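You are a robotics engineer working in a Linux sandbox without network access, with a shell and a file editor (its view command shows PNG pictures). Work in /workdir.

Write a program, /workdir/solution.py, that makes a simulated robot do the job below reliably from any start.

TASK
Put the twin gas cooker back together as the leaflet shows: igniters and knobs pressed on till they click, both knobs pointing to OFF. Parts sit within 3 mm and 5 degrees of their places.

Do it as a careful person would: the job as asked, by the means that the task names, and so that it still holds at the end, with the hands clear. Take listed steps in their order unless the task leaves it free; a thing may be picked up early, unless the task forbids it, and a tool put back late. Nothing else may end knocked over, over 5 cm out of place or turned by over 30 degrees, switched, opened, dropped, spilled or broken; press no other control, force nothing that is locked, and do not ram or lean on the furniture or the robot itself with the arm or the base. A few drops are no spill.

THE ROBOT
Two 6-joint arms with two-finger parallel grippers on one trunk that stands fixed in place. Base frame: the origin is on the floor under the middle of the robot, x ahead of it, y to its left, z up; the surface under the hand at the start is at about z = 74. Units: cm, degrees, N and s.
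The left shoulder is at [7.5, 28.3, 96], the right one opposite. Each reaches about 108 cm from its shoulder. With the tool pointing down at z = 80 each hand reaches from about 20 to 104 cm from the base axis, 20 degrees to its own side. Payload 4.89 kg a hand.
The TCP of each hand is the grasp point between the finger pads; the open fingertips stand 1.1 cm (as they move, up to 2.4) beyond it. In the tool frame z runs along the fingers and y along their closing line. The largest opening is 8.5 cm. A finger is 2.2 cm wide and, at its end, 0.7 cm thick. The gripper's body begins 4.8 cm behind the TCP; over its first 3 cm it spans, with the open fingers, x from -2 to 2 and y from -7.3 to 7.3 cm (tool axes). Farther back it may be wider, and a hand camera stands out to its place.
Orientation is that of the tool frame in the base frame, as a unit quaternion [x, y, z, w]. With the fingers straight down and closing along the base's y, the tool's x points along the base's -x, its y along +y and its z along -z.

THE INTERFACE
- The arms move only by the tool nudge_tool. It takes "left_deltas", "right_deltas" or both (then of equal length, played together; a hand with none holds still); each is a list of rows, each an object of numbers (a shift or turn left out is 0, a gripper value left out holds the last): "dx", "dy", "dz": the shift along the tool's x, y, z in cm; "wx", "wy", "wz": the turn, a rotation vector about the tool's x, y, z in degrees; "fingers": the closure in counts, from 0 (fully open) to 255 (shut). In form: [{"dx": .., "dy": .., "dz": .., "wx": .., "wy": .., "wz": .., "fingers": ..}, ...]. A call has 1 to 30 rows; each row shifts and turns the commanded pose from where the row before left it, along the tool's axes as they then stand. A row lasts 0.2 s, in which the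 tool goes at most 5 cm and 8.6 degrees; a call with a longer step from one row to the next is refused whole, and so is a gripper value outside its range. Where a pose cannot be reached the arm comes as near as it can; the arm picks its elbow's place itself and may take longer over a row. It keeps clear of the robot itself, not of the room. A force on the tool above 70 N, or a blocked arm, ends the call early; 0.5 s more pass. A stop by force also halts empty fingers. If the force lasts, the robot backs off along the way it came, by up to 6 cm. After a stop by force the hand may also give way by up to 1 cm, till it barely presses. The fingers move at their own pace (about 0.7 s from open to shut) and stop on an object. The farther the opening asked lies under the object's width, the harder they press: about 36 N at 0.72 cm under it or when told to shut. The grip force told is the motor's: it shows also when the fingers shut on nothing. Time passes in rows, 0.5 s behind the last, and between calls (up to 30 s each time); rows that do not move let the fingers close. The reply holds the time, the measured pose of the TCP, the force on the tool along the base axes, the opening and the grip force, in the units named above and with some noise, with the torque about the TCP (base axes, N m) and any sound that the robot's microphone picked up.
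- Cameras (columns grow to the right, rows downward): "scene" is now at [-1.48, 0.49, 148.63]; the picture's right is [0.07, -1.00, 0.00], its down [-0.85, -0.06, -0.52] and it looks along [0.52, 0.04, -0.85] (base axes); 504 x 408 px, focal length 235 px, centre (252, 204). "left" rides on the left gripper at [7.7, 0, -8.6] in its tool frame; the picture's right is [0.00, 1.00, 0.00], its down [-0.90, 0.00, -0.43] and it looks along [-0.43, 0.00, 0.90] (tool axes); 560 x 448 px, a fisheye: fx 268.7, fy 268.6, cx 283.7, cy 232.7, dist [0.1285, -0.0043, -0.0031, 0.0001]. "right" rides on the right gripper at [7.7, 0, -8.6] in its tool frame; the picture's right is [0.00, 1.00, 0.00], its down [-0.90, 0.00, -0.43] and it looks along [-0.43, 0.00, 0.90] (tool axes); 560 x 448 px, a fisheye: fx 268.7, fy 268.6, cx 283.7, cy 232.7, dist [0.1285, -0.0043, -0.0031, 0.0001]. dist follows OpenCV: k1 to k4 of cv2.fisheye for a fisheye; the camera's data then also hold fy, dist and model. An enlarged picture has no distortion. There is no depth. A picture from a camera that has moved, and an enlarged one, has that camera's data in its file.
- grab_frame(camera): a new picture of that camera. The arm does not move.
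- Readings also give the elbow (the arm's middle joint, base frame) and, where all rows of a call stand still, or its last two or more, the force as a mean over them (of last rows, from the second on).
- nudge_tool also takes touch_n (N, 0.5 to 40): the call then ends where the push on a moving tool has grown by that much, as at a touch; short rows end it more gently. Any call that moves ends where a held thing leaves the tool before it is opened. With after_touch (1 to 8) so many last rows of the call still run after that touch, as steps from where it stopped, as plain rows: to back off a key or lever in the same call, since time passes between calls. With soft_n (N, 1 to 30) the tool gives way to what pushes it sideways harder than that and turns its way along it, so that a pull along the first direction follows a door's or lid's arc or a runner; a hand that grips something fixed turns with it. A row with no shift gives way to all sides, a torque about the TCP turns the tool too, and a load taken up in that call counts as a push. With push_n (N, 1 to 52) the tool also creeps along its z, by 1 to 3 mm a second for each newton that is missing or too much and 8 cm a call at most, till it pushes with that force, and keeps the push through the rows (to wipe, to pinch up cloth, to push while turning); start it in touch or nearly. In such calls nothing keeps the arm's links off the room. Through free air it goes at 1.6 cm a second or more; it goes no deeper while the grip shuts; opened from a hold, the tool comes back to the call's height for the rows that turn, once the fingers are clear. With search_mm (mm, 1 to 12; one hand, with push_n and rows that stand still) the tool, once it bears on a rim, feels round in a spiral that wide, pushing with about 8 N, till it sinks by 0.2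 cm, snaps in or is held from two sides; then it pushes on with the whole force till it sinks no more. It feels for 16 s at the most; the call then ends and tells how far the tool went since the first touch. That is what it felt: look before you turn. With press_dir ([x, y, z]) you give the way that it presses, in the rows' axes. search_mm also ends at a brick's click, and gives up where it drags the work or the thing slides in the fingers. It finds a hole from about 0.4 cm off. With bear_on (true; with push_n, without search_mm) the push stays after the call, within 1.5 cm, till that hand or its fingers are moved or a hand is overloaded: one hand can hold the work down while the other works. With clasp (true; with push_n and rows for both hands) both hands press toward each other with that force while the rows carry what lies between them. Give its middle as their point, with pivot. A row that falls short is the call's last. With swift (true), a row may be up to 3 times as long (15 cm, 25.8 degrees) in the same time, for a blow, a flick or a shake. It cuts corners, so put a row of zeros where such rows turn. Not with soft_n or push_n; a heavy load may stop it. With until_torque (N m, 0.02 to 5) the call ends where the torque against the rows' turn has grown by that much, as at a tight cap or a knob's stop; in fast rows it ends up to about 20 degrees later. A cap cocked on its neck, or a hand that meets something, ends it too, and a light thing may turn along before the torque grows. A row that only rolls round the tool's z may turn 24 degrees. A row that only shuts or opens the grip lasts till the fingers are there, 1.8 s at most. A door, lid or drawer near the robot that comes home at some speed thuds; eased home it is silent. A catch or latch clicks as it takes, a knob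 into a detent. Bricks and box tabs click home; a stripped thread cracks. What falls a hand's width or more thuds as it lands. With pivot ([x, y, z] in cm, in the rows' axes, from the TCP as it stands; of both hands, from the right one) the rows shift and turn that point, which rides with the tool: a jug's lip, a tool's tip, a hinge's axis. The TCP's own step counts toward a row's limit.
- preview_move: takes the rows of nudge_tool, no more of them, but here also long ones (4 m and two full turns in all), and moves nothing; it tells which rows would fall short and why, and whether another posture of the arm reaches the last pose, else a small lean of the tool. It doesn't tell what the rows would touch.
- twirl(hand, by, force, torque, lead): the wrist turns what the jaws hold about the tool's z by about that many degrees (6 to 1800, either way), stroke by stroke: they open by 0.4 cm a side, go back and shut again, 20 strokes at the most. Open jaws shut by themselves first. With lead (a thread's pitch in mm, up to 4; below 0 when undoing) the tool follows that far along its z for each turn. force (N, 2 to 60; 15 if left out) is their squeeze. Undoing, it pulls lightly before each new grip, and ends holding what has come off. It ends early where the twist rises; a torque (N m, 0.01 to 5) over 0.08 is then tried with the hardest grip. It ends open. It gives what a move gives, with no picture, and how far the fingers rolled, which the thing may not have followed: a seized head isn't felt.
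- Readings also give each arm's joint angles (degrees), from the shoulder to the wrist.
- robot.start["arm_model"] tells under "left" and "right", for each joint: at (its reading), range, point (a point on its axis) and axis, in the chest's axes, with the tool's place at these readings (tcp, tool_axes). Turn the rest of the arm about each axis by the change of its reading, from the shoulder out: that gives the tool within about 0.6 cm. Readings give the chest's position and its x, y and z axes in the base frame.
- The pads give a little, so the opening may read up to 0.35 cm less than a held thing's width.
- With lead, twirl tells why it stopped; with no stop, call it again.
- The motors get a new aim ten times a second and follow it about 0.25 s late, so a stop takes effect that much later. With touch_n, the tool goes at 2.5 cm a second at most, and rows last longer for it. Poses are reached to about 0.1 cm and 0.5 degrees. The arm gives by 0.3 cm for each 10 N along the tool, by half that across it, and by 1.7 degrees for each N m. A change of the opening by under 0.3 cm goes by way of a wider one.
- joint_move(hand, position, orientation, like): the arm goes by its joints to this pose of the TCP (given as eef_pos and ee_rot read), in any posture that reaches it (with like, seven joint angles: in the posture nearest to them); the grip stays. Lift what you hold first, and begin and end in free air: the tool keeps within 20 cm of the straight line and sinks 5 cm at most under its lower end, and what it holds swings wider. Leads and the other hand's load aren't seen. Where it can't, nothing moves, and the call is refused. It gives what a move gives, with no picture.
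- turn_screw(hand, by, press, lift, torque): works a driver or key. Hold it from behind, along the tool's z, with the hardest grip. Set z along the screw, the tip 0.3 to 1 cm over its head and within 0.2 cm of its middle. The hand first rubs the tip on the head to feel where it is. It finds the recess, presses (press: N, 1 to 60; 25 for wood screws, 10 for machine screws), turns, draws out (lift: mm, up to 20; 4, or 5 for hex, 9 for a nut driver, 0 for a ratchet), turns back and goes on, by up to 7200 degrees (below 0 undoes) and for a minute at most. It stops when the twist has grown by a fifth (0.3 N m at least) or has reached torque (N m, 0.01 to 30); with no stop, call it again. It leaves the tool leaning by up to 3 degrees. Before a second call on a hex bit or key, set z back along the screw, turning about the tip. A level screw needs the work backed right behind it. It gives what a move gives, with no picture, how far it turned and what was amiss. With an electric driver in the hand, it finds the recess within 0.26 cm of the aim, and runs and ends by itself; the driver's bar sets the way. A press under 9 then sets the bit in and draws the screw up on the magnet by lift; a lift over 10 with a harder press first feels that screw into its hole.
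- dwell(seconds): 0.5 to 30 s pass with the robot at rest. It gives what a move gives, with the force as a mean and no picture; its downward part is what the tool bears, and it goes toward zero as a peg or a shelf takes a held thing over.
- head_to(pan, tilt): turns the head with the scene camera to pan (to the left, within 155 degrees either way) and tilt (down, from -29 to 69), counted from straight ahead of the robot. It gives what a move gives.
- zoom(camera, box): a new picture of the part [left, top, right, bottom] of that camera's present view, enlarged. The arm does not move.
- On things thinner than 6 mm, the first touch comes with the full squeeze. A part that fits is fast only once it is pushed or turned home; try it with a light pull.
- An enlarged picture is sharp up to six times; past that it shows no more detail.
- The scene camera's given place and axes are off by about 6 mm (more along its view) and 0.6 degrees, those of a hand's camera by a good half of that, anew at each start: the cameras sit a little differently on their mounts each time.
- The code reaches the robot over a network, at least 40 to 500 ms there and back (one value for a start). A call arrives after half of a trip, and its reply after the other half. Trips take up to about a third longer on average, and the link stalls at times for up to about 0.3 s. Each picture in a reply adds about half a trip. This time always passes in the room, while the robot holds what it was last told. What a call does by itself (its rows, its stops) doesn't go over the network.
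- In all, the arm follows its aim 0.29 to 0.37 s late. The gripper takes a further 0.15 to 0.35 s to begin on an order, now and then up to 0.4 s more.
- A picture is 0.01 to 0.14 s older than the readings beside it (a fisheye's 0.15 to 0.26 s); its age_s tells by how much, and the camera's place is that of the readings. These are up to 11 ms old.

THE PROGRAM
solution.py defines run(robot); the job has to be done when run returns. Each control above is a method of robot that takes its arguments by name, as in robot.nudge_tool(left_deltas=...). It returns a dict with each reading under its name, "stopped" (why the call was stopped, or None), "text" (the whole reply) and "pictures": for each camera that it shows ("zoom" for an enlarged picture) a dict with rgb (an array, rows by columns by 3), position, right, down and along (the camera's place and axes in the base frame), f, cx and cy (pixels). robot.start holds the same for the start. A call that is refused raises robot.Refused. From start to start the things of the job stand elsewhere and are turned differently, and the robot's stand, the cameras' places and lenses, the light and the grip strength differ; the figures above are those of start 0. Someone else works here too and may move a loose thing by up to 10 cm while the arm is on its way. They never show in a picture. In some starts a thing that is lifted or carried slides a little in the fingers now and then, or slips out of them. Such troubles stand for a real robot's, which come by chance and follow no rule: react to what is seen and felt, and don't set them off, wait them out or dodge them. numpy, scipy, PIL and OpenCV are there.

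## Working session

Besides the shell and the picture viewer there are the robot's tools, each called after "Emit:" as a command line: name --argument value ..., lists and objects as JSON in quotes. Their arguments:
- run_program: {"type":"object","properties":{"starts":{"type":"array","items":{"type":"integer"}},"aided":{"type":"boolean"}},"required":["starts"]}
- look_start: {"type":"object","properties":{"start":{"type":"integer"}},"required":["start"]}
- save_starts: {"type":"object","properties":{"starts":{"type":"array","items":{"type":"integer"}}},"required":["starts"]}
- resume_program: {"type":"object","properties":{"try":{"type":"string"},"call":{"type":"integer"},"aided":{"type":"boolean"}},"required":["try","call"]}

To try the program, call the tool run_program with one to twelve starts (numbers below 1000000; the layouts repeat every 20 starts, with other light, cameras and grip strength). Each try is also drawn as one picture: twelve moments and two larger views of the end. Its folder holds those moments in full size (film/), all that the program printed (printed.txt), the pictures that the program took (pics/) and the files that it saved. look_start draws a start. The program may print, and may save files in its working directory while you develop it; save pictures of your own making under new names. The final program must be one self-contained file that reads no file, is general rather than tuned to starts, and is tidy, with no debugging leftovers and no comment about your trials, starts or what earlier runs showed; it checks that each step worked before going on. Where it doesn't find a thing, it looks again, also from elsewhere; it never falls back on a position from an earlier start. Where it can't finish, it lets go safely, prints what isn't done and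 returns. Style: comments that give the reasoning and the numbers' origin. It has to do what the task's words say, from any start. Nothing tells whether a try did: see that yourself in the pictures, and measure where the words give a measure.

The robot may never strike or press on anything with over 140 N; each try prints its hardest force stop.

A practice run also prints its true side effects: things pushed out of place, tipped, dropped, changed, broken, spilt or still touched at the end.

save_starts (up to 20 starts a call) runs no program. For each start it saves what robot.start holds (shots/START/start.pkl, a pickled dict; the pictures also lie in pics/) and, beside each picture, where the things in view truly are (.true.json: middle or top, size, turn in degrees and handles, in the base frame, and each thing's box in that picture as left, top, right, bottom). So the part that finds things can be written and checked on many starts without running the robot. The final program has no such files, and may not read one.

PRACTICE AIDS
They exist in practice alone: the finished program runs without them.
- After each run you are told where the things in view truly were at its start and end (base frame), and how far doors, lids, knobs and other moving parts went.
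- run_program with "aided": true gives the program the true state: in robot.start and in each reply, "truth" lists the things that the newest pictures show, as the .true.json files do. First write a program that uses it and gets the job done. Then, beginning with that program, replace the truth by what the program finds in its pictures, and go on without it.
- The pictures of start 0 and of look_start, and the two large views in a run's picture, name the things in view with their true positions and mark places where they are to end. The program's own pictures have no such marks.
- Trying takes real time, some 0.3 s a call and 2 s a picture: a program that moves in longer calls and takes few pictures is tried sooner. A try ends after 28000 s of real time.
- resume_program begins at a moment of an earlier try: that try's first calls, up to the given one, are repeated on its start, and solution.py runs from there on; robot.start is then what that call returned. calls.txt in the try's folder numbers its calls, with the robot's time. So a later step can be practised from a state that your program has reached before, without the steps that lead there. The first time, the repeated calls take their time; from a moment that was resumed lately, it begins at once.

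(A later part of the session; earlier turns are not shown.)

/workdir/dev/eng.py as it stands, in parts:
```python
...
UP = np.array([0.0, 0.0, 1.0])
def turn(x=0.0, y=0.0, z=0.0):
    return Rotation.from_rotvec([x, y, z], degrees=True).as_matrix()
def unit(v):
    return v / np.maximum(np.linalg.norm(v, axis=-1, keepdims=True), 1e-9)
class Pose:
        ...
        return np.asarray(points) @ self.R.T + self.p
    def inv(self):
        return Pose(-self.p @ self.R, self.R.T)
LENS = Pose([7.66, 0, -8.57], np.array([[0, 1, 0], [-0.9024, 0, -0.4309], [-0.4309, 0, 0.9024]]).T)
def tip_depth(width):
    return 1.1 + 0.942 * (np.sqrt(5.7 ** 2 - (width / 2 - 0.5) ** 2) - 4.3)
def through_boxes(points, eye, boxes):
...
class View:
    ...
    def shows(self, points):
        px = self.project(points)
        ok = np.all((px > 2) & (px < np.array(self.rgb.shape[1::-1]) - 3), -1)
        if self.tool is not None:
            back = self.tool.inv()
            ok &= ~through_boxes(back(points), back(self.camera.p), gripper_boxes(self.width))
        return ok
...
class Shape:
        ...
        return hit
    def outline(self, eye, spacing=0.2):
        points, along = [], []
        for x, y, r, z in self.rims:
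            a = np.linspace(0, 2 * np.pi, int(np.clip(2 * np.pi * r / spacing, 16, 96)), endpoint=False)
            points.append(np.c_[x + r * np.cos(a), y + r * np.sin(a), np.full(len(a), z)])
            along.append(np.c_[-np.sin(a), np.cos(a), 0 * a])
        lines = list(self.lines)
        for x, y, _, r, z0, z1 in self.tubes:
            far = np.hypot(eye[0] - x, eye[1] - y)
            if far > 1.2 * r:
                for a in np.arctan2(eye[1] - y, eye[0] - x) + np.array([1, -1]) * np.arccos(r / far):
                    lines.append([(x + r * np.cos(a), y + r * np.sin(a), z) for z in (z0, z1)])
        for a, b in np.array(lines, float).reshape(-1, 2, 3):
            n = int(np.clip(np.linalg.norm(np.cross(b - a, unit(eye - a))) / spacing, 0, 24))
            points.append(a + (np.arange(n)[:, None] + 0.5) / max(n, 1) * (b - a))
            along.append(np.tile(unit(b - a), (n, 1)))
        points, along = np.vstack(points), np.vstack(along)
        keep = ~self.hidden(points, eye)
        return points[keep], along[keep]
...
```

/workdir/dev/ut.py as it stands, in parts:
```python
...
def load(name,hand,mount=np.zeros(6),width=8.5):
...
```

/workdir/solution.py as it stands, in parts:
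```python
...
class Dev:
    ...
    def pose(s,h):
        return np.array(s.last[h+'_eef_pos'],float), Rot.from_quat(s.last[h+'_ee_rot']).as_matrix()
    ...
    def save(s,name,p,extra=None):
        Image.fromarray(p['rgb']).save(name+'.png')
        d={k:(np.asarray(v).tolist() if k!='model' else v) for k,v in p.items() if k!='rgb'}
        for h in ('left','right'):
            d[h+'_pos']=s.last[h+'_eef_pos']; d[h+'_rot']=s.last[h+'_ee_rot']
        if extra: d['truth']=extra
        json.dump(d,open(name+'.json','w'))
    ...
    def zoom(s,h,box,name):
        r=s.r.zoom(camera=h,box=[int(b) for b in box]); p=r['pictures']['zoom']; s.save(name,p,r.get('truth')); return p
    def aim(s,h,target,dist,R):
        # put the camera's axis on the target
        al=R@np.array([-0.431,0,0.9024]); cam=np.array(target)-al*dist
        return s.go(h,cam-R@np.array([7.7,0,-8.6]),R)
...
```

View /workdir/start0/pics/000_scene.png

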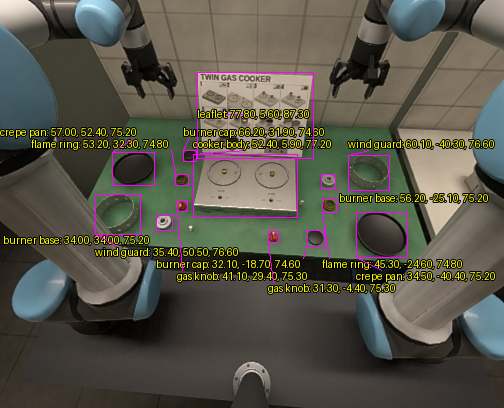

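```bash
cd /workdir; cat dev/mont.py; python3 dev/mont.py pics/m1.png 3 560 runs/009_start102/{scene2,left_side,right_side,left_front,left_cal0,left_cal1}.png; cat runs/009_start102/right_side.json | head -c 3000
```

```text
import sys
from PIL import Image, ImageDraw
out=sys.argv[1]; cols=int(sys.argv[2]); size=int(sys.argv[3]); fs=sys.argv[4:]
rows=(len(fs)+cols-1)//cols
ims=[Image.open(f).convert('RGB') for f in fs]
hs=max(int(size*im.height/im.width) for im in ims)
W=Image.new('RGB',(cols*size,rows*hs))
for i,(f,im) in enumerate(zip(fs,ims)):
    im=im.resize((size,int(size*im.height/im.width)),Image.LANCZOS)
    ImageDraw.Draw(im).text((3,3),f.split('/')[-1][:-4],fill=(255,255,0))
    W.paste(im,((i%cols)*size,(i//cols)*hs))
W.save(out)
{"position": [48.2, -26.41, 119.7], "right": [-0.0024, 1.0, 0.001], "down": [0.9635, 0.0021, 0.2677], "along": [0.2677, 0.0016, -0.9635], "f": 268.7, "cx": 283.7, "cy": 232.7, "fy": 268.6, "dist": [0.1285, -0.0043, -0.0031, 0.0001], "model": "fisheye", "age_s": 0.218, "left_pos": [54.27, 45.41, 109.89], "left_rot": [0.0, 0.996, 0.001, -0.087], "right_pos": [54.23, -26.46, 109.98], "right_rot": [-0.001, 0.996, 0.0, -0.086], "truth": [{"name": "cooker body", "centre": [53.1, 9.4, 77.2], "size": [36.0, 26.0, 6.4], "yaw": -91.0, "tilt": 0, "foot_top_z": [74.0, 80.4]}, {"name": "burner base", "centre": [46.6, 39.6, 75.2], "size": [5.2, 4.9, 2.4], "yaw": -95.0, "tilt": 0, "foot_top_z": [74.0, 76.4]}, {"name": "flame ring", "centre": [54.6, 35.9, 74.8], "size": [4.8, 4.8, 1.7], "yaw": -84.0, "tilt": 0, "foot_top_z": [74.0, 75.7]}, {"name": "burner cap", "centre": [66.6, 41.2, 74.6], "size": [5.4, 5.4, 1.2], "yaw": 84.0, "tilt": 0, "foot_top_z": [74.0, 75.1]}, {"name": "wind guard", "centre": [34.9, 53.2, 76.6], "size": [13.6, 13.6, 5.2], "yaw":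 20.0, "tilt": 0, "foot_top_z": [74.0, 79.2]}, {"name": "crepe pan", "centre": [57.4, 59.4, 75.2], "size": [16.0, 16.0, 2.5], "yaw": -92.0, "tilt": 0, "foot_top_z": [74.0, 76.5]}, {"name": "burner base", "centre": [37.5, -24.7, 75.2], "size": [5.2, 4.9, 2.4], "yaw": 140.0, "tilt": 0, "foot_top_z": [74.0, 76.4]}, {"name": "flame ring", "centre": [58.6, -14.5, 74.8], "size": [4.8, 4.8, 1.7], "yaw": -163.0, "tilt": 0, "foot_top_z": [74.0, 75.7]}, {"name": "burner cap", "centre": [33.3, -8.7, 74.6], "size": [5.4, 5.4, 1.2], "yaw": -113.0, "tilt": 0, "foot_top_z": [74.0, 75.1]}, {"name": "wind guard", "centre": [62.7, -29.3, 76.6], "size": [13.6, 13.6, 5.2], "yaw": -122.0, "tilt": 0, "foot_top_z": [74.0, 79.2]}, {"name": "crepe pan", "centre": [39.2, -38.3, 75.2], "size": [16.0, 16.0, 2.5], "yaw": 93.0, "tilt": 0, "foot_top_z": [74.0, 76.5]}, {"name": "spark igniter", "centre": [29.7, 31.8, 75.5], "size": [1.5, 1.5, 3.1], "yaw": -17.0, "tilt": 0, "foot_top_z": [74.0, 77.1]}, {"name": "gas knob", "centre": [40.6, 33.1, 75.3], "size": [3.4, 3.4, 2.6], "yaw": -102.0, "tilt": 0, "foot_top_z": [74.0, 76.6]}, {"name": "spark igniter", "centre": [35.9, 32.7, 75.5], "size": [1.5, 1.5, 3.1], "yaw": -86.0, "tilt": 0, "foot_top_z": [74.0, 77.1]}, {"name": "gas knob", "centre": [31.3, 14.1, 75.3], "size": [3.4, 3.4, 2.6], "yaw": -35.0, "tilt": 0, "foot_top_z": [74.0, 76.6]}]}
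```

View /workdir/pics/m1.png

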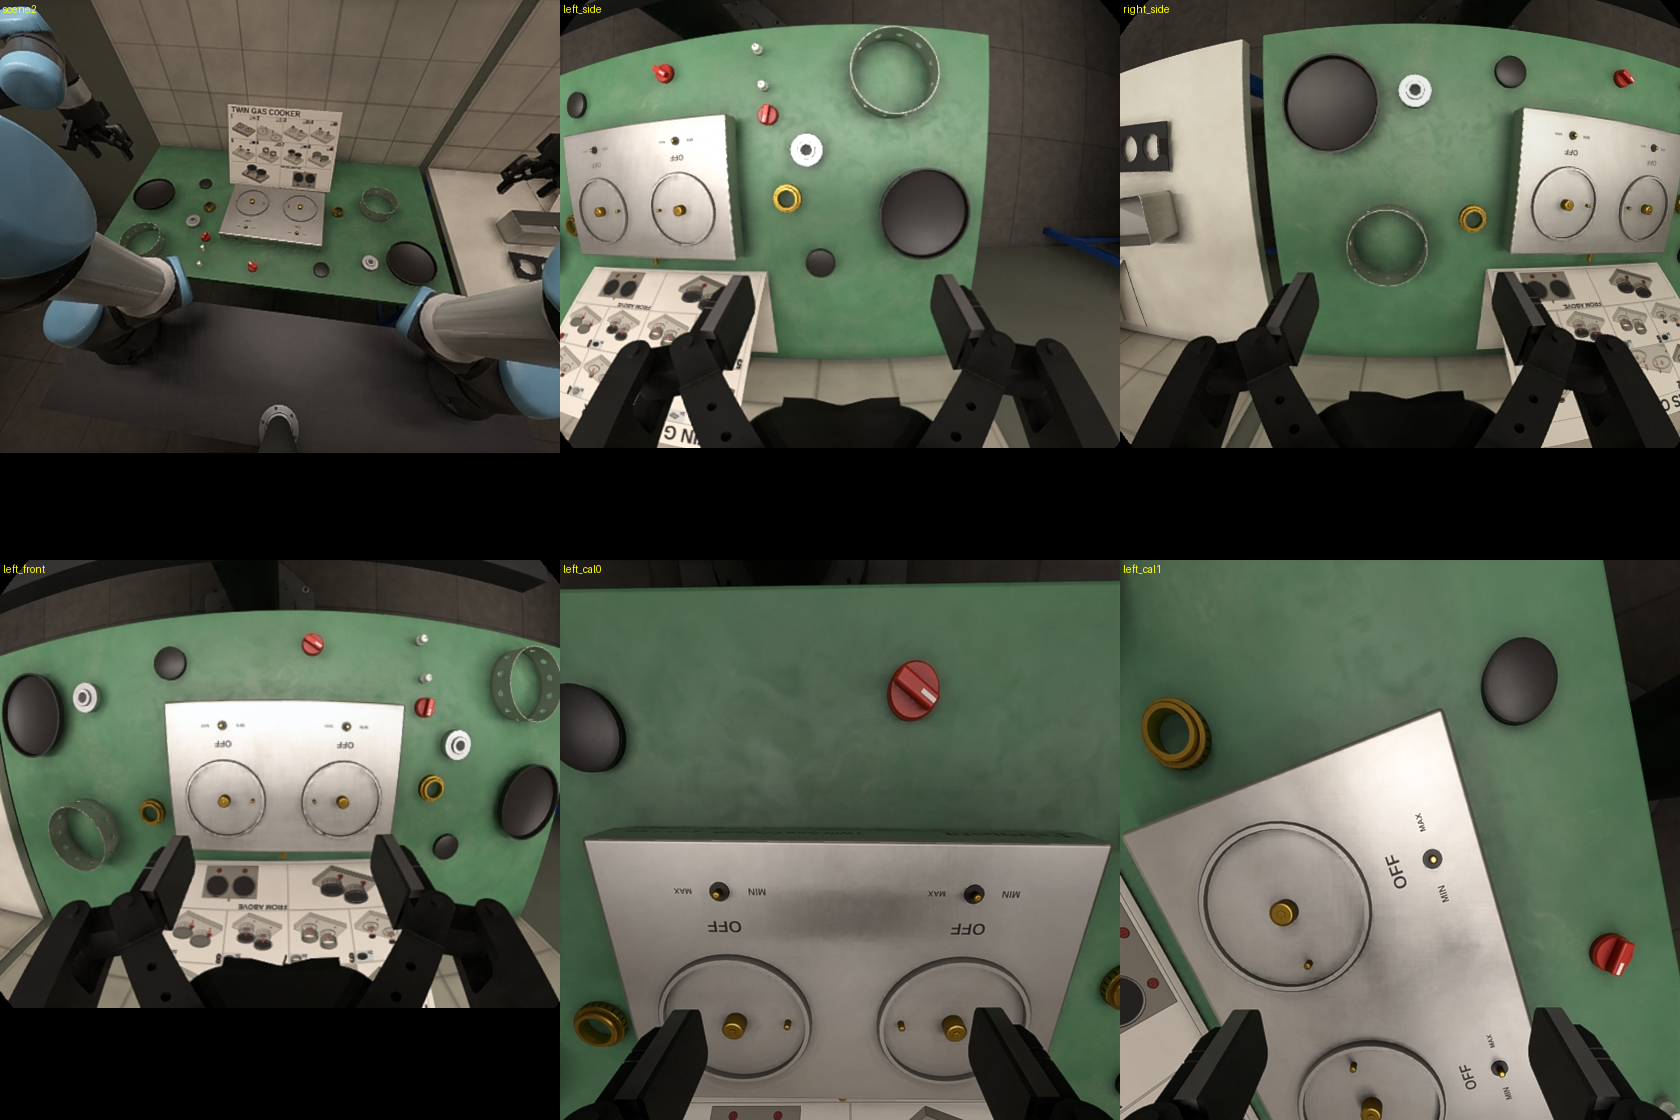

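```bash
cd /workdir; python3 -c "
import pickle
s=pickle.load(open('shots/0/start.pkl','rb'))
print([k for k in s]); 
for h in ('left','right'):
    m=s['arm_model'][h]; print(h, m if not isinstance(m,dict) else {k:v for k,v in m.items()})
print(s['text'][-900:])
"; grep -n -E "cap|pan" runs/008_start0/printed.txt | cut -c1-200 | head -30; grep -A1 -E "^(cap|pan) lift" runs/008_start0/printed.txt | grep truth | cut -c1-120
```

```text
['stopped', 'text', 'time_s', 'left_eef_pos', 'left_ee_rot', 'left_contact_force', 'left_torque', 'left_width', 'left_gripper_force', 'left_joint angles', 'left_elbow', 'right_eef_pos', 'right_ee_rot', 'right_contact_force', 'right_torque', 'right_width', 'right_gripper_force', 'right_joint angles', 'right_elbow', 'chest position', 'chest axes', 'head pan, tilt', 'pictures', 'arm_model']
left {'at': [-6.18, 12.05, 0.0, 91.91, 103.98, 89.98, -6.17], 'range': [[-170.0, 170.0], [-95.0, 112.0], [0.0, 0.0], [2.0, 164.0], [-66.0, 273.0], [-170.0, 170.0], [-175.0, 175.0]], 'point': [[6.0, 42.0, 0.0], [7.49, 28.28, 0.0], [7.49, 28.28, 0.0], [14.9, 42.26, 41.56], [52.72, 46.35, 32.1], [54.09, 33.73, 32.1], [64.03, 34.8, 22.11]], 'axis': [[0.0, 0.0, -1.0], [-0.1076, 0.9942, 0.0], [0.0, 0.0, 0.0], [-0.1076, 0.9942, 0.0], [0.1076, -0.9942, 0.0], [0.9942, 0.1076, 0.0003], [-0.0003, 0.0003, 1.0]], 'slides': [False, False, False, False, False, False, False], 'tcp': [64.04, 34.8, 7.9], 'tool_axes': [[-1.0, -0.0002, -0.0003], [-0.0002, 1.0, -0.0003], [0.0003, -0.0003, -1.0]]}
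right {'at': [4.06, 15.41, 0.0, 84.47, 99.89, 90.0, 4.06], 'range': [[-170.0, 170.0], [-95.0, 112.0], [0.0, 0.0], [2.0, 164.0], [-66.0, 273.0], [-170.0, 170.0], [-175.0, 175.0]], 'point': [[6.0, -42.0, 0.0], [5.02, -28.23, 0.0], [5.02, -28.23, 0.0], [17.22, -40.5, 40.97], [55.74, -37.77, 34.24], [54.84, -25.1, 34.24], [64.82, -24.4, 24.24]], 'axis': [[0.0, 0.0, 1.0], [-0.0707, 0.9975, 0.0], [0.0, 0.0, 0.0], [-0.0707, 0.9975, 0.0], [0.0707, -0.9975, 0.0], [-0.9975, -0.0707, -0.0001], [0.0001, 0.0, -1.0]], 'slides': [False, False, False, False, False, False, False], 'tcp': [64.82, -24.39, 10.04], 'tool_axes': [[-1.0, 0.0, -0.0001], [0.0, 1.0, 0.0], [0.0001, 0.0, -1.0]]}
time_s: 0.0
left_eef_pos: [64.02, 34.78, 103.9]
left_ee_rot: [0.0, 1.0, 0.0, 0.0]
left_contact_force: [-1.2, 0.3, -1.3]
left_torque: [0.01, 0.04, -0.02]
left_width: 8.55
left_gripper_force: 0.0
left_joint angles: [-6.2, 12.1, 0.0, 91.9, 104.0, 90.0, -6.2]
left_elbow: [14.85, 42.32, 137.62]
right_eef_pos: [64.81, -24.39, 106.04]
right_ee_rot: [0.0, 1.0, 0.0, 0.0]
right_contact_force: [0.0, -0.1, 0.0]
right_torque: [0.02, -0.03, -0.02]
right_width: 8.51
right_gripper_force: 0.1
right_joint angles: [4.1, 15.4, 0.0, 84.5, 99.9, 90.0, 4.1]
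right_elbow: [17.01, -40.67, 137.01]
chest position: [-0.01, -0.01, 96.01]
chest axes: [[1.0, 0.0, 0.0], [0.0, 1.0, 0.0], [0.0, 0.0, 1.0]]
head pan, tilt: [3.9, 58.5]
59:cap down right t 90.2 [32.15, -18.67, 76.14] [-0.001, 1.0, -0.003, 0.001] F [-0.6, -0.4, 0.0] T [-0.01, -0.04, -0.02] w 6.95 0.1 stop  []
60:cap grip right t 92.0 [32.21, -18.67, 76.15] [-0.001, 1.0, -0.002, 0.001] F [-1.2, -1.3, 0.3] T [-0.01, 0.07, 0.01] w 5.39 36.0 stop  []
62:cap lift right t 93.1 [32.08, -18.72, 78.04] [-0.001, 1.0, -0.001, -0.003] F [0.1, -0.9, -1.4] T [0.03, 0.03, 0.0] w 5.39 35.4 stop  []
64:cap lift right t 94.8 [32.16, -18.85, 86.69] [-0.001, 1.0, 0.001, 0.001] F [-0.7, -0.6, -0.9] T [0.02, 0.0, 0.01] w 5.39 35.7 stop  []
66:cap over right t 97.1 [54.32, -3.02, 86.75] [0.003, 1.0, 0.0, 0.0] F [-0.1, -0.4, -1.1] T [-0.02, 0.0, 0.02] w 5.39 35.5 stop  []
69:cap touch -0.06 right t 102.1 [54.51, -3.03, 84.09] [-0.001, 1.0, -0.001, 0.0] F [0.1, 1.0, 0.4] T [-0.05, 0.03, -0.03] w 5.37 34.0 stop stopped in row 10 (right hand): the force on the tool change
71:cap push -0.06 right t 103.6 [54.51, -3.02, 84.09] [-0.001, 1.0, -0.002, 0.0] F [-1.2, -0.8, 4.6] T [-0.12, -0.01, 0.0] w 5.37 33.9 stop  []
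73:cap open right t 105.1 [54.51, -3.03, 84.09] [-0.001, 1.0, -0.001, 0.0] F [0.0, -1.6, -0.5] T [0.0, -0.02, 0.02] w 6.22 0.1 stop  []
93:pan down right t 139.5 [34.51, -48.08, 77.58] [0.001, 1.0, 0.001, -0.003] F [-3.5, -0.3, 9.3] T [0.13, 0.01, 0.03] w 2.12 0.4 stop  ['stops so far: 1, the hardest at 76 N']
94:pan grip right t 141.0 [34.55, -48.18, 77.61] [0.002, 1.0, 0.004, 0.001] F [1.2, -1.5, 6.5] T [0.33, -0.02, -0.14] w 0.59 34.4 stop  ['stops so far: 1, the hardest at 76 N']
96:pan lift right t 142.0 [34.43, -48.07, 79.27] [-0.003, 1.0, -0.01, -0.003] F [1.0, 0.3, -3.9] T [-0.28, -0.03, -0.01] w 0.52 34.4 stop  ['stops so far: 1, the hardest at 76 N']
98:pan lift right t 143.9 [34.39, -48.24, 89.54] [0.001, 1.0, 0.008, 0.002] F [1.1, -0.2, -0.2] T [-0.02, 0.02, -0.01] w 0.83 1.7 stop  ['stops so far: 1, the hardest at 76 N']
100:pan over right t 145.1 [36.43, -44.47, 89.49] [0.001, 1.0, 0.005, 0.001] F [-0.7, 0.0, -0.3] T [-0.03, 0.03, 0.0] w 0.0 28.2 stop stopped in row 3 (right hand): the held thing left the tool; the c
103:pan down right t 151.5 [34.62, -60.59, 77.61] [-0.004, 1.0, 0.0, -0.002] F [-2.3, 0.4, 4.0] T [0.06, 0.02, 0.04] w 2.07 0.0 stop  ['stops so far: 1, the hardest at 76 N']
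104:pan grip right t 153.0 [34.62, -60.6, 77.63] [-0.003, 1.0, 0.005, -0.001] F [0.6, -0.3, 5.5] T [0.34, -0.03, -0.03] w 0.49 34.3 stop  ['stops so far: 1, the hardest at 76 N']
106:pan lift right t 153.9 [34.71, -60.57, 79.21] [0.001, 1.0, -0.008, -0.001] F [0.0, -0.2, -3.8] T [-0.29, -0.01, 0.0] w 0.49 33.3 stop  ['stops so far: 1, the hardest at 76 N']
108:pan lift right t 155.7 [34.81, -60.69, 89.57] [0.0, 1.0, 0.004, 0.0] F [-0.2, 0.0, -4.6] T [-0.31, 0.0, -0.01] w 0.49 33.7 stop  ['stops so far: 1, the hardest at 76 N']
110:pan over right t 159.2 [54.38, -10.62, 89.53] [0.0, 1.0, -0.001, 0.003] F [-0.7, 0.3, -4.0] T [-0.29, -0.01, 0.0] w 0.49 33.3 stop  ['stops so far: 1, the hardest at 76 N']
113:pan touch 1.93 right t 162.9 [54.61, -10.52, 88.94] [0.001, 1.0, 0.0, -0.003] F [-1.5, -0.3, -2.6] T [-0.22, -0.02, 0.0] w 0.47 32.9 stop stopped in row 3 (right hand): the force on the tool chang
115:pan push 1.67 right t 164.3 [54.65, -10.48, 88.68] [0.001, 1.0, 0.003, -0.002] F [0.8, -0.5, 2.7] T [-0.04, -0.02, -0.05] w 0.47 33.0 stop  ['stops so far: 1, the hardest at 76 N']
117:pan open right t 166.5 [54.63, -10.51, 88.72] [0.001, 1.0, 0.004, -0.003] F [-1.0, -0.1, 0.4] T [0.0, -0.03, 0.02] w 1.28 0.0 stop  ['stops so far: 1, the hardest at 76 N']
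   truth lift [31.9, -18.7, 76.5] 158.0 0 [75.9, 77.1]
   truth lift [32.0, -18.8, 85.1] 158.0 0 [84.5, 85.7]
   truth lift [34.2, -40.6, 76.1] 28.0 6 [73.7, 78.5]
   truth lift [34.9, -51.9, 76.3] 26.0 10 [73.1, 79.6]
   truth lift [34.4, -53.1, 76.0] 31.0 6 [73.6, 78.4]
   truth lift [34.5, -53.1, 86.5] 31.0 5 [84.3, 88.6]
```

```bash
cd /workdir/dev; cat > arm.py <<'EOF'


# ---------------------------------------------------------------- the arms

DOWN = np.diag([-1.0, 1.0, -1.0])  # fingers down, closing along the base's y


def wrap(angle):
    return (angle + 180) % 360 - 180


def heading(R):
    """The turn of a tool or part about the vertical, read from its y axis."""
    return np.degrees(np.arctan2(-R[0, 1], R[1, 1]))


def blend(a, b, t):
    """The pose a fraction t of the way from a to b."""
    return Pose(a.p + t * (b.p - a.p), a.R @ turn(*t * rotvec(a.R.T @ b.R)))


def counts(width):
    """The closure for an opening: 255 counts span the 8.5 cm."""
    return int(np.clip(round(255 - 30 * width), 0, 255))


class Arm:
    def __init__(self, robot, name):
        self.robot, self.name = robot, name
        self.reply = robot.start
        self.aim, self.samples = self.tool, 1
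        self.mount = Pose()
        model = robot.start['arm_model'][name]
        self.base = np.array(model['point'][0][:2]) + robot.start['chest position'][:2]
        self.side = np.sign(self.base[1])
        # The wrist stands to one side of the plane in which the arm bends.
        self.offset = (np.array(model['tcp']) - model['point'][0]) @ model['axis'][1]

    def reading(self, key):
        return self.reply[f'{self.name}_{key}']

    @property
    def tool(self):
        return Pose(self.reading('eef_pos'), Rotation.from_quat(self.reading('ee_rot')).as_matrix())

    @property
    def width(self):
        return self.reading('width')

    def azimuth(self, p):
        d = p[:2] - self.base
        return np.degrees(np.arctan2(d[1], d[0]) - np.arcsin(np.clip(self.offset / np.linalg.norm(d), -1, 1)))

    def roll(self, tool):
        """The last joint's angle at a tool pose; it has 175 degrees either way."""
        return wrap(heading(tool.R) - self.azimuth(tool.p))

    def reaches(self, tool):
        """Stretched out, the links bring the wrist 92 cm from the arm's base."""
        wrist = tool([0, 0, -14.2])
        return 20 < np.linalg.norm(wrist[:2] - self.base) < 89.5 and abs(self.roll(tool)) < 168

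    def send(self, rows, **options):
        """Plays rows; tells whether they all ran."""
        self.reply = self.robot.nudge_tool(**{f'{self.name}_deltas': rows}, **options)
        whole = not self.reply['stopped'] and 'out of reach' not in self.reply['text']
        if not whole or 'push_n' in options or 'soft_n' in options:
            self.aim, self.samples = self.tool, 0
        return whole

    def rows(self, poses):
        rows = []
        for a, b in zip([self.aim] + poses, poses):
            step = a.inv() @ b
            rows.append(dict(zip(('dx', 'dy', 'dz', 'wx', 'wy', 'wz'), map(float, [*step.p, *rotvec(step.R)]))))
        return rows

    def path(self, goals, grasp, pace):
        """Tool poses, a row apart, that take the held frame through the goals on straight lines."""
        poses, a = [], self.aim
        for goal in goals:
            b = goal @ grasp.inv()
            # The wrist has to turn the way that keeps it off its stop, which may be the longer one.
            spin = self.roll(b) + self.azimuth(b.p) - self.roll(a) - self.azimuth(a.p)
            start, end = a @ grasp, Pose(goal.p, turn(z=-spin) @ goal.R)
            angle = abs(spin) + np.linalg.norm(rotvec(start.R.T @ end.R))
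            length = np.linalg.norm(end.p - start.p) + np.radians(angle) * np.linalg.norm(grasp.p)
            # Easing in and out makes the middle rows 1.4 times as long as the mean.
            n = int(np.ceil(1.4 * max(length / pace, angle / 8.4, 0.01)))
            for t in np.arange(1, n + 1) / n:
                t -= 0.06 * np.sin(2 * np.pi * t)
                held = blend(start, end, t)
                poses.append(Pose(held.p, turn(z=spin * t) @ held.R) @ grasp.inv())
            a = b
        return poses

    def move(self, *goals, grasp=Pose(), pace=4.8, opening=None, **options):
        """Takes the tool, or the frame `grasp` that rides with it, through the goals."""
        poses = self.path(goals, grasp, pace)
        poses += poses[-1:] * 2  # at rest for a moment, since a picture is up to 0.26 s old
        while poses:
            rows = self.rows(poses[:30])
            if opening is not None:
                rows[0]['fingers'], opening = counts(opening), None
            if not self.send(rows, **options):
                return False
            self.aim, poses = poses[:30][-1], poses[30:]
        # Rows add to the commanded pose, which no reading shows. Each move lands about 0.5 mm
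        # from it, at random, so a running mean of the landings knows it better than the last one.
        self.samples = min(self.samples + 1, 4)
        self.aim = blend(self.aim, self.tool, 1 / self.samples)
        return True

    def set_fingers(self, opening):
        self.send([{'fingers': counts(opening)}])

    def press(self, force, rows=4, **options):
        """Pushes straight down."""
        self.send([{'dz': 0.0}] * rows, push_n=force, **options)
EOF
python3 - <<'EOF'
import json,glob,numpy as np
# reach statistics over the layouts
for s in range(20):
    f=glob.glob(f'/workdir/shots/{s}/pics/*scene.true.json')[0]
    T=json.load(open(f)); T=T if isinstance(T,list) else T.get('things',T)
    b=[t for t in T if t['name']=='cooker body'][0]; c=np.array(b['centre'][:2])
    out=[]
    for t in T:
        if t['name'] in('cooker body',):continue
        p=np.array(t['centre'][:2]); d=min(np.hypot(*(p-(6,42))),np.hypot(*(p-(6,-42))))
        if d<27: out.append((t['name'][:8],p.tolist(),round(d)))
    same=[n for n in set(t['name'] for t in T) if len([t for t in T if t['name']==n])==2 and np.prod([t['centre'][1]-c[1] for t in T if t['name']==n])>0]
    kn=[round((t['yaw']+90+180)%360-180) for t in T if t['name']=='gas knob']
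    print(s,c,len(T),'R->far',round(np.hypot(*(c+(2,9)-(6,-42)))),'L->far',round(np.hypot(*(c+(2,-9)-(6,42)))),out,same,kn)
EOF
```

```text
0 [52.4  5.9] 16 R->far 75 L->far 66 [] [] [-173, 13]
1 [50.7 11.4] 16 R->far 78 L->far 61 [] ['gas knob'] [89, 100]
2 [53.1  9.4] 16 R->far 78 L->far 64 [('spark ig', [29.7, 31.8], 26)] ['gas knob', 'spark igniter'] [-12, 55]
3 [60.   7.6] 16 R->far 81 L->far 71 [] ['spark igniter'] [38, -78]
4 [62.5 15. ] 15 R->far 88 L->far 69 [] [] [-102, 88]
5 [62.5 -5. ] 15 R->far 74 L->far 81 [] ['spark igniter'] [101, -78]
6 [57.5  0.8] 16 R->far 74 L->far 73 [] ['gas knob'] [75, -74]
7 [47.2  9.9] 16 R->far 75 L->far 60 [('flame ri', [27.6, 34.3], 23)] ['spark igniter'] [-6, 85]
8 [51.8 11.7] 16 R->far 79 L->far 62 [('burner b', [27.5, 39.3], 22)] [] [-170, -9]
9 [51.7  0.5] 16 R->far 70 L->far 69 [] [] [44, 131]
10 [63.4 -0.5] 16 R->far 78 L->far 79 [] ['gas knob'] [129, 173]
11 [62.8  7.1] 16 R->far 83 L->far 73 [] [] [-53, -119]
12 [52.6 11.6] 16 R->far 79 L->far 63 [('flame ri', [32.5, 39.3], 27)] ['spark igniter'] [106, -90]
13 [52.5  4.4] 16 R->far 74 L->far 67 [] [] [-70, -155]
14 [47.7  4.7] 16 R->far 71 L->far 64 [('flame ri', [27.5, 27.7], 26), ('wind gua', [29.1, 47.9], 24), ('crepe pa', [28.8, -40.2], 23)] ['gas knob', 'spark igniter'] [-4, 12]
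15 [51.1  4.7] 16 R->far 73 L->far 66 [] ['spark igniter'] [56, -65]
16 [52.5  0. ] 16 R->far 70 L->far 70 [] [] [112, -167]
17 [57.5  5. ] 16 R->far 77 L->far 71 [] ['spark igniter'] [-90, -90]
18 [67.4 -0.6] 15 R->far 81 L->far 82 [] ['gas knob'] [-179, 8]
19 [57.5  0. ] 16 R->far 74 L->far 74 [] ['spark igniter'] [-148, -97]
```

```bash
cd /workdir/dev; python3 - <<'EOF'
s=open('eng.py').read()
s=s.replace('''def unit(v):''','''def rotvec(R):
    return Rotation.from_matrix(R).as_rotvec(degrees=True)
def unit(v):''')
s=s.replace('''    def inv(self):
        return Pose(-self.p @ self.R, self.R.T)
''','''    def inv(self):
        return Pose(-self.p @ self.R, self.R.T)
    def raised(self, dz):
        return Pose(self.p + dz * UP, self.R)
''')
s=s.replace('''    def outline(self, eye, spacing=0.2):''','''    def distance(self, points):
        best = np.inf
        for low, high in self.boxes:
            best = min(best, np.linalg.norm(np.maximum(np.maximum(low - points, points - high), 0), axis=1).min())
        for x, y, inner, outer, z0, z1 in self.tubes:
            r, z = np.hypot(points[:, 0] - x, points[:, 1] - y), points[:, 2]
            best = min(best, np.hypot(r - np.clip(r, inner, outer), z - np.clip(z, z0, z1)).min())
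        return best
    def outline(self, eye, spacing=0.2):''')
open('eng.py','w').write(s)
EOF
cat > parts0.py <<'EOF'

def lathe(tubes, rims, **more):
    return Shape([(0, 0, *t) for t in tubes], [(0, 0, *r) for r in rims], **more)
def loop(*corners):
    return list(zip(corners, corners[1:] + corners[:1]))
class Kind:
    def __init__(self, name, shape, radius, height, grip, tips, seat, lead, wall=0.0, push=6):
        self.__dict__.update(locals())
IGNITER = Kind('spark igniter', lathe([(0, .75, 0, .95), (0, .6, .95, 2.4), (0, .1, 2.6, 3.1)], [(.75, 0), (.75, .95), (.6, 2.35), (.46, 2.6)]), .75, 3.1, 1.5, .5, (0, 4.7, 0), .9, push=12)
BASE = Kind('burner base', lathe([(.93, 2.6, 0, 1.75), (.93, 1.46, 1.75, 2.38)], [(2.6, 0), (2.6, 1.75), (1.46, 2.38), (.93, 2.38)]), 2.6, 2.4, 5.2, .5, (0, 9, 0), 1.4)
RING = Kind('flame ring', lathe([(1.54, 2.4, 0, 1.1), (1.54, 1.95, 1.1, 1.7)], [(2.4, 0), (2.4, 1.1), (1.95, 1.7), (1.54, 1.7)]), 2.4, 1.7, 4.8, .2, (0, 9, 1.8), .6)
CAP = Kind('burner cap', lathe([(0, 2.7, 0, .86)], [(2.7, 0), (2.7, .86)]), 2.7, 1.15, 5.4, .15, (0, 9, 2.9), .6)
GUARD = Kind('wind guard', lathe([(6.48, 6.64, 0, 5.2)], [(6.48, 5.2), (6.64, 5.2), (6.64, 0)]), 6.64, 5.2, .3, 3.0, (0, 9, 0), .5, wall=6.6, push=5)
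PAN = Kind('crepe pan', lathe([(7.64, 8, .7, 2.5), (0, 8, .7, 1.25), (0, 6.3, 0, .7)], [(8, 2.5), (7.64, 2.5), (8, .7), (6.3, 0)]), 8, 2.5, .5, 1.3, (0, 9, 4.5), .7, wall=7.78, push=5)
KNOB = Kind('gas knob', lathe([(0, 1.7, 0, .85)], [(1.7, 0), (1.7, .85), (1.56, 1.2)], boxes=[((-1.5, -.5, .85), (1.5, .5, 2.6))]), 1.7, 2.6, 1.0, 1.4, (-11.3, 9, 0), .95, push=12)
ORDER = [IGNITER, BASE, RING, CAP, GUARD, PAN, KNOB]
COOKER = Shape([t for s in (1, -1) for t in ((0, 9 * s, 0, .85, 0, 1.4), (0, 4.7 * s, 0, .23, 0, .85), (-11.3, 9 * s, 0, .28, 0, .95), (0, 9 * s, 5.85, 6.2, 0, .48))], [], boxes=[((-15, -18, -5), (9, 18, 0))])
LEAFLET = Shape([], [], boxes=[((-9.5 * (1 - k / 6), -21, 0), (9.5 * (1 - k / 6), 21, 26.5 * (k + 1) / 6)) for k in range(6)])
def hull(width):
    tip, gap = tip_depth(width), width / 2
    points = [(x, s * y, z) for s in (1, -1) for x, y, z in
              [(x, gap + y, tip - z) for x in (-1.1, 0, 1.1) for y, z in ((0, 0), (.8, 0), (1.5, 1), (1.5, 2.5))] +
              [(x, min(gap + y, 7.3), tip - z) for x in (-2, 0, 2) for y, z in ((1.5, 3.6), (3, 3.6), (4.5, 6), (4.5, 9))]]
    points += [(x, y, z) for x in (4, 6, 8, 10) for y in (-2.2, 0, 2.2) for z in (-6.8, -11)]
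    points += [(r * np.cos(a), r * np.sin(a), z) for r, z in ((3.8, -4.8), (5, -12), (6, -20)) for a in np.arange(12) * np.pi / 6]
    return np.array(points)
EOF
cat > job0.py <<'EOF'

import json
from PIL import Image
class Part:
    def __init__(self, kind, pose):
        self.kind, self.pose = kind, pose
class GiveUp(Exception):
    pass
class Job:
    def __init__(self, robot):
        self.robot = robot
        self.arms = [Arm(robot, 'left'), Arm(robot, 'right')]
        self.loose, self.seated = [], {}
        self.known = {}; self.n = 0; self.logf = open('log.txt', 'w')
    # ---- aided senses
    def log(self, arm, tag):
        L = arm.reply; h = arm.name
        extra = [l for l in L['text'].split('\n') if not l.startswith(('left_', 'right_', 'left joints', 'right joints', 'chest', 'head', 'time_s', 'stopped'))]
        print(tag, h[0], 't', L['time_s'], L[h + '_eef_pos'], 'yaw %.0f' % heading(arm.tool.R), 'F', L[h + '_contact_force'], 'T', L[h + '_torque'], 'w', L[h + '_width'], L[h + '_gripper_force'], (L['stopped'] or '')[:80], extra, file=self.logf, flush=True)
    def pic(self, arm, name, at=None, half=90):
        if at is None: r = self.robot.grab_frame(camera=arm.name); p = r['pictures'][arm.name]
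        else:
            q = (arm.tool @ LENS).inv()(at); t = np.arctan2(np.hypot(*q[:2]), q[2]); c = np.array([283.7, 232.7]) + 268.7 * t * (1 + .1285 * t * t) * unit(q[:2])
            c = np.clip(c, half, np.array([560, 448]) - half)
            r = self.robot.zoom(camera=arm.name, box=[int(c[0] - half), int(c[1] - half), int(c[0] + half), int(c[1] + half)]); p = r['pictures']['zoom']
        self.n += 1; name = '%03d_%s' % (self.n, name)
        Image.fromarray(p['rgb']).save(name + '.png')
        d = {k: (np.asarray(v).tolist() if k != 'model' else v) for k, v in p.items() if k != 'rgb'}
        d.update({arm.name + '_pos': arm.reading('eef_pos'), arm.name + '_rot': arm.reading('ee_rot'), 'hand': arm.name, 'width': arm.width, 'truth': r['truth']})
        json.dump(d, open(name + '.json', 'w')); self.truth = r['truth']
    def true_pose(self, kind, near, tag=''):
        ts = [t for t in self.truth if t['name'] == kind.name]
        if not ts: return None
        t = min(ts, key=lambda t: np.linalg.norm(np.array(t['centre'][:2]) - near[:2]))
        print('   truth', tag, t['centre'], t['yaw'], t['tilt'], t['foot_top_z'], file=self.logf, flush=True)
        self.t = t
        z = t['foot_top_z'][0] if t['tilt'] < 2 else t['centre'][2] - kind.height / 2
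        return Pose([*t['centre'][:2], z], turn(z=t['yaw'] + 90 if kind is KNOB else 0))
    def survey(self):
        found = []
        for arm in self.arms:
            self.travel(arm, Pose(self.cooker([-1, 36 * arm.side, 31]), turn(y=10) @ DOWN), opening=8.5)
            self.pic(arm, 'survey')
            for t in self.truth:
                for kind in ORDER:
                    if kind.name == t['name']:
                        p = self.true_pose(kind, np.array(t['centre']))
                        if all(q.kind is not kind or np.linalg.norm(q.pose.p - p.p) > 1 for q in found + list(self.seated.values())):
                            found.append(Part(kind, p)); found[-1].tilt = t['tilt']
        self.loose = found
    # ---- planning
    def clearance(self, points, but=None):
        things = [(COOKER, self.cooker), (LEAFLET, self.leaflet)]
        things += [(p.kind.shape, p.pose) for p in self.loose + list(self.seated.values()) if p is not but]
        return min(shape.distance(pose.inv()(points)) for shape, pose in things)
    def seat(self, kind, side):
        return self.cooker @ Pose(np.multiply(kind.seat, (1, side, 1)))
    def travel(self, arm, goal, held=None, grasp=Pose(), **options):
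        start = arm.aim @ grasp
        body = grasp.inv()(hull(max(arm.width, options.get('opening') or 0)))
        if held:
            body = np.vstack([body, held.kind.shape.outline(1000 * -UP, 0.8)[0]])
        goals = [goal]
        near = [self.cooker.inv()(pose.p) for pose in (start, goal)]
        if max(near[0][0], near[1][0]) > 3 and np.linalg.norm((near[0] - near[1])[:2]) > 8:
            goals = [Pose(self.cooker([min(q[0], 1), *q[1:]]), pose.R) for q, pose in zip(near, (start, goal))] + goals
        for z in np.arange(self.table + 2, self.table + 45, 0.5):
            route = [Pose([*pose.p[:2], max(pose.p[2], z)], pose.R) for pose in [start] + goals]
            points = np.vstack([blend(a, b, t)(body) for a, b in zip(route, route[1:]) for t in np.linspace(0, 1, 2 + int(np.linalg.norm(b.p - a.p) / 1.2 + np.linalg.norm(rotvec(a.R.T @ b.R)) / 10))])
            if self.clearance(points, held) > 1.2: break
        return arm.move(*route, goal, grasp=grasp, pace=3.5 if held else 4.8, **options)
    def park(self, arm):
        goal = Pose([45, 52 * arm.side, self.table + 32], DOWN)
        if np.linalg.norm(arm.aim.p - goal.p) > 3:
            self.travel(arm, goal)
    def plan(self, part, side):
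        kind, seat, best = part.kind, self.seat(part.kind, side), None
        def options(pose, grasp, opening):
            turns = [0] if kind is KNOB else range(-180, 180, 15)
            for yaw in turns:
                frame = Pose(pose.p, pose.R @ turn(z=yaw)); tool = frame @ grasp.inv()
                yield frame, tool, min(self.clearance(tool(hull(opening)), part), 1.5)
        for flip, s in ([(0, 0), (180, 0)] if kind is KNOB else [(0, 1), (0, -1)] if kind.wall else [(0, 0)]):
            grasp = Pose([0, s * kind.wall, kind.tips + tip_depth(kind.grip)], turn(z=flip) @ DOWN).inv()
            picks, places = list(options(part.pose, grasp, kind.grip + 1.6)), list(options(seat, grasp, kind.grip + 0.9))
            for arm in self.arms:
                ends = [max([(room - abs(arm.roll(tool)) / 300 - np.linalg.norm(tool.p[:2] - arm.base - (40, 0)) / 100, frame) for frame, tool, room in end if arm.reaches(tool)], key=lambda o: o[0], default=None) for end in (picks, places)]
                if all(ends) and (not best or ends[0][0] + ends[1][0] > best[0]):
                    best = ends[0][0] + ends[1][0], arm, grasp, ends[0][1], ends[1][1]
        return best
    def fit(self, kind, side):
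        n = kind.name.split()[1]
        parts = [p for p in self.loose if p.kind is kind]
        if not parts:
            self.survey(); return False
        part = max(parts, key=lambda p: side * p.pose.p[1])
        if getattr(part, 'tilt', 0) > 12: raise GiveUp('tipped %s %s' % (n, part.tilt))
        plan = self.plan(part, side)
        if not plan: raise GiveUp('no plan')
        score, arm, grasp, pick, put = plan
        print('==', n, side, arm.name, 'score %.2f' % score, 'yaws %.0f %.0f' % (heading(pick.R), heading(put.R)), file=self.logf)
        self.park(self.arms[arm is self.arms[0]])
        self.travel(arm, pick.raised(kind.height - kind.tips + 3.5) @ grasp.inv(), opening=kind.grip + 1.6); self.log(arm, 'above')
        self.pic(arm, n + '_pre')
        seen = self.true_pose(kind, pick.p, 'pre')
        if not seen or np.linalg.norm(seen.p - pick.p) > 1 or (kind is KNOB and abs(wrap(heading(seen.R) - heading(pick.R))) > 8):
            print('moved', n, seen and (seen.p - pick.p).round(1))
            if seen and np.linalg.norm(seen.p - pick.p) < 15: part.pose = seen; part.tilt = self.t['tilt']
            else: self.survey()
            return False
        pick = Pose(seen.p, seen.R if kind is KNOB else pick.R)
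        arm.move(pick.raised(kind.height - kind.tips + .5), grasp=grasp)
        arm.move(pick, grasp=grasp, pace=.5, touch_n=5); self.log(arm, 'down')
        arm.set_fingers(0); self.log(arm, 'grip')
        if abs(arm.width - kind.grip) > 0.4 or arm.width < .1:
            print('bad grip', n, arm.width); arm.set_fingers(kind.grip + 1.6); self.survey(); return False
        grasp = arm.tool.inv() @ pick
        self.pic(arm, n + '_grip', pick([0, 0, kind.height / 2]), 200 if kind.wall else 90); self.true_pose(kind, pick.p, 'grip')
        if kind is PAN:
            s = np.sign(grasp.p[1]); pivot = Pose([0, 0, tip_depth(kind.grip) - .6])
            grasp = pivot @ Pose(R=turn(x=5.5 * s)) @ pivot.inv() @ grasp
        ok = arm.move(pick.raised(2), grasp=grasp, pace=1.5); self.log(arm, 'lift'); self.truth = arm.reply['truth']
        now = self.true_pose(kind, pick.p, 'lift')
        ok = ok and self.travel(arm, put.raised(kind.lead + 1.3), part, grasp); self.log(arm, 'over')
        if not ok or arm.width < max(kind.grip - .4, .1):
            arm.send([{'dz': 0}] * 5); self.log(arm, 'lost'); at = (arm.tool @ grasp).p
            self.pic(arm, n + '_lost'); self.survey()
            mine = min([p for p in self.loose if p.kind is kind], key=lambda p: np.linalg.norm(p.pose.p - at), default=None)
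            print('LOST', n, 'from', pick.p.round(0), 'at', at.round(0), 'to', mine and (mine.pose.p.round(1), mine.tilt)); return False
        self.pic(arm, n + '_over'); self.pic(arm, n + '_overz', (arm.tool @ grasp)([0, 0, kind.height / 2]), 200 if kind.wall else 90)
        believed = arm.tool @ grasp; now = self.true_pose(kind, put.p, 'over')
        slide = arm.tool.R.T @ (now.p - believed.p)
        if np.linalg.norm(slide) > .2 or self.t['tilt'] > 1: print('slide', n, slide.round(2), self.t['tilt'])
        grasp = arm.tool.inv() @ Pose(now.p, believed.R)
        arm.move(put.raised(kind.lead + .4), grasp=grasp)
        gap = lambda: (arm.tool @ grasp).p[2] - put.p[2]
        down = [float(c) for c in -arm.tool.R[2]]
        arm.move(put.raised(-.4), grasp=grasp, pace=.3, touch_n=3); self.log(arm, 'touch %.2f' % gap())
        arm.press(kind.push, soft_n=2, press_dir=down); self.log(arm, 'push %.2f' % gap())
        if gap() > .25:
            arm.press(max(kind.push, 10), search_mm=4, press_dir=down); self.log(arm, 'search %.2f' % gap()); print('search', n, '%.2f' % gap())
        arm.set_fingers(kind.grip + .9); self.log(arm, 'open')
        arm.move(arm.tool.raised(kind.height - kind.tips + 3.5)); self.pic(arm, n + '_end')
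        part.pose = self.true_pose(kind, put.p, 'end'); part.tilt = self.t['tilt']
        if np.linalg.norm(part.pose.p - put.p) > .3 or part.tilt > 2:
            print('not seated', n, (part.pose.p - put.p).round(2), part.tilt)
            if kind is not PAN: return False
        self.loose.remove(part); self.seated[kind, side] = part
        return True
    def assemble(self):
        T = self.robot.start['truth']
        b = [t for t in T if t['name'] == 'cooker body'][0]; R = turn(z=b['yaw'] + 90)
        self.table = 74; self.cooker = Pose(np.array([*b['centre'][:2], 79]) + R @ (2, 0, 0), R)
        b = [t for t in T if t['name'] == 'leaflet'][0]; self.leaflet = Pose([*b['centre'][:2], 74])
        self.survey()
        for arm in self.arms:
            self.park(self.arms[arm is self.arms[0]])
            for k, (yaw, tilt, dy) in enumerate(((70, 10, -4), (0, 0, 0), (-70, 10, 4))):
                R = turn(z=yaw) @ turn(y=tilt) @ DOWN
                self.travel(arm, Pose(self.cooker([-7, dy, 0]) - 29 * R @ LENS.R[:, 2] - R @ LENS.p, R))
                self.pic(arm, 'cal', (arm.tool @ LENS)([0, -5, 25]), 160)
        for kind in ORDER:
            for side in (-1, 1):
                if not any(self.fit(kind, side) for _ in range(5)): raise GiveUp('attempts ' + kind.name)
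def run(robot):
    job = Job(robot)
    try: job.assemble()
    except GiveUp as e: print('gave up', e)
    for arm in job.arms: job.park(arm)
EOF
cat eng.py parts0.py arm.py job0.py > ../solution.py; cd ..; python3 -c "import solution"; python3 -c "
import json,glob
T=json.load(open(glob.glob('/workdir/shots/0/pics/*scene.true.json')[0])); print([t for t in T if t['name']=='leaflet'])"
```

```text
Traceback (most recent call last):
  File "<string>", line 3, in <module>
    T=json.load(open(glob.glob('/workdir/shots/0/pics/*scene.true.json')[0])); print([t for t in T if t['name']=='leaflet'])
                                                                                                      ~^^^^^^^^
TypeError: string indices must be integers, not 'str'
```

Emit:
run_program --starts '[201]' --aided true

```text
start 201: the program ran to its end; ended at 520 s after 276 calls; force stops 0; side effects: none; picture: runs/010_start201/film.png
truly, at the start (base frame, cm): cooker body middle [50.7, 11.4, 77.2], turned -93.0 degrees; burner base middle [36.2, 37.2, 75.2], turned 73.0 degrees; flame ring middle [48.6, 38.3, 74.8], turned -153.0 degrees; burner cap middle [63.2, 38.8, 74.6], turned 123.0 degrees; wind guard middle [38.4, 56.4, 76.6], turned -47.0 degrees; crepe pan middle [58.4, 52.9, 75.2], turned -84.0 degrees; burner base middle [63.9, -17.7, 75.2], turned -116.0 degrees; flame ring middle [54.6, -18.3, 74.8], turned 100.0 degrees; burner cap middle [45.4, -12.8, 74.6], turned 43.0 degrees; wind guard middle [66.0, -31.4, 76.6], turned -8.0 degrees; crepe pan middle [38.7, -36.8, 75.2], turned 5.0 degrees; spark igniter middle [38.3, -19.2, 75.5], turned 58.0 degrees; gas knob middle [31.8, -6.0, 75.3], turned -1.0 degrees; spark igniter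 middle [30.9, 23.4, 75.5], turned 27.0 degrees; gas knob middle [32.6, 3.8, 75.3], turned 10.0 degrees; leaflet middle [77.9, 10.0, 87.3], turned -90.0 degrees
truly, at the end (base frame, cm): cooker body middle [50.7, 11.4, 77.2], turned -93.0 degrees; wind guard middle [53.2, 20.3, 81.6], turned -108.0 degrees; crepe pan middle [53.3, 20.2, 84.7], turned -129.0 degrees; wind guard middle [52.3, 2.4, 81.6], turned 38.0 degrees; crepe pan middle [52.3, 2.3, 84.7], turned 61.0 degrees; gas knob middle [41.0, 2.9, 80.5], turned -93.0 degrees; gas knob middle [41.9, 20.8, 80.5], turned -93.0 degrees; bottle plate middle [42.5, -84.0, 75.7], turned -94.0 degrees
search igniter 0.08
moved ring [-4.5  4.9  0. ]
slide cap [-0.04 -0.24  0.01] 0
LOST guard from [ 66. -31.  74.] at [ 66. -31.  77.] to (array([ 66.1, -31.4,  74. ]), 0)
slide guard [ 0.22 -0.07  0.02] 0
slide guard [-0.13  0.28  0.11] 0
slide pan [-0.13 -0.15  0.06] 1
slide pan [-0.34 -0.12  0.07] 1
search knob 0.27
```

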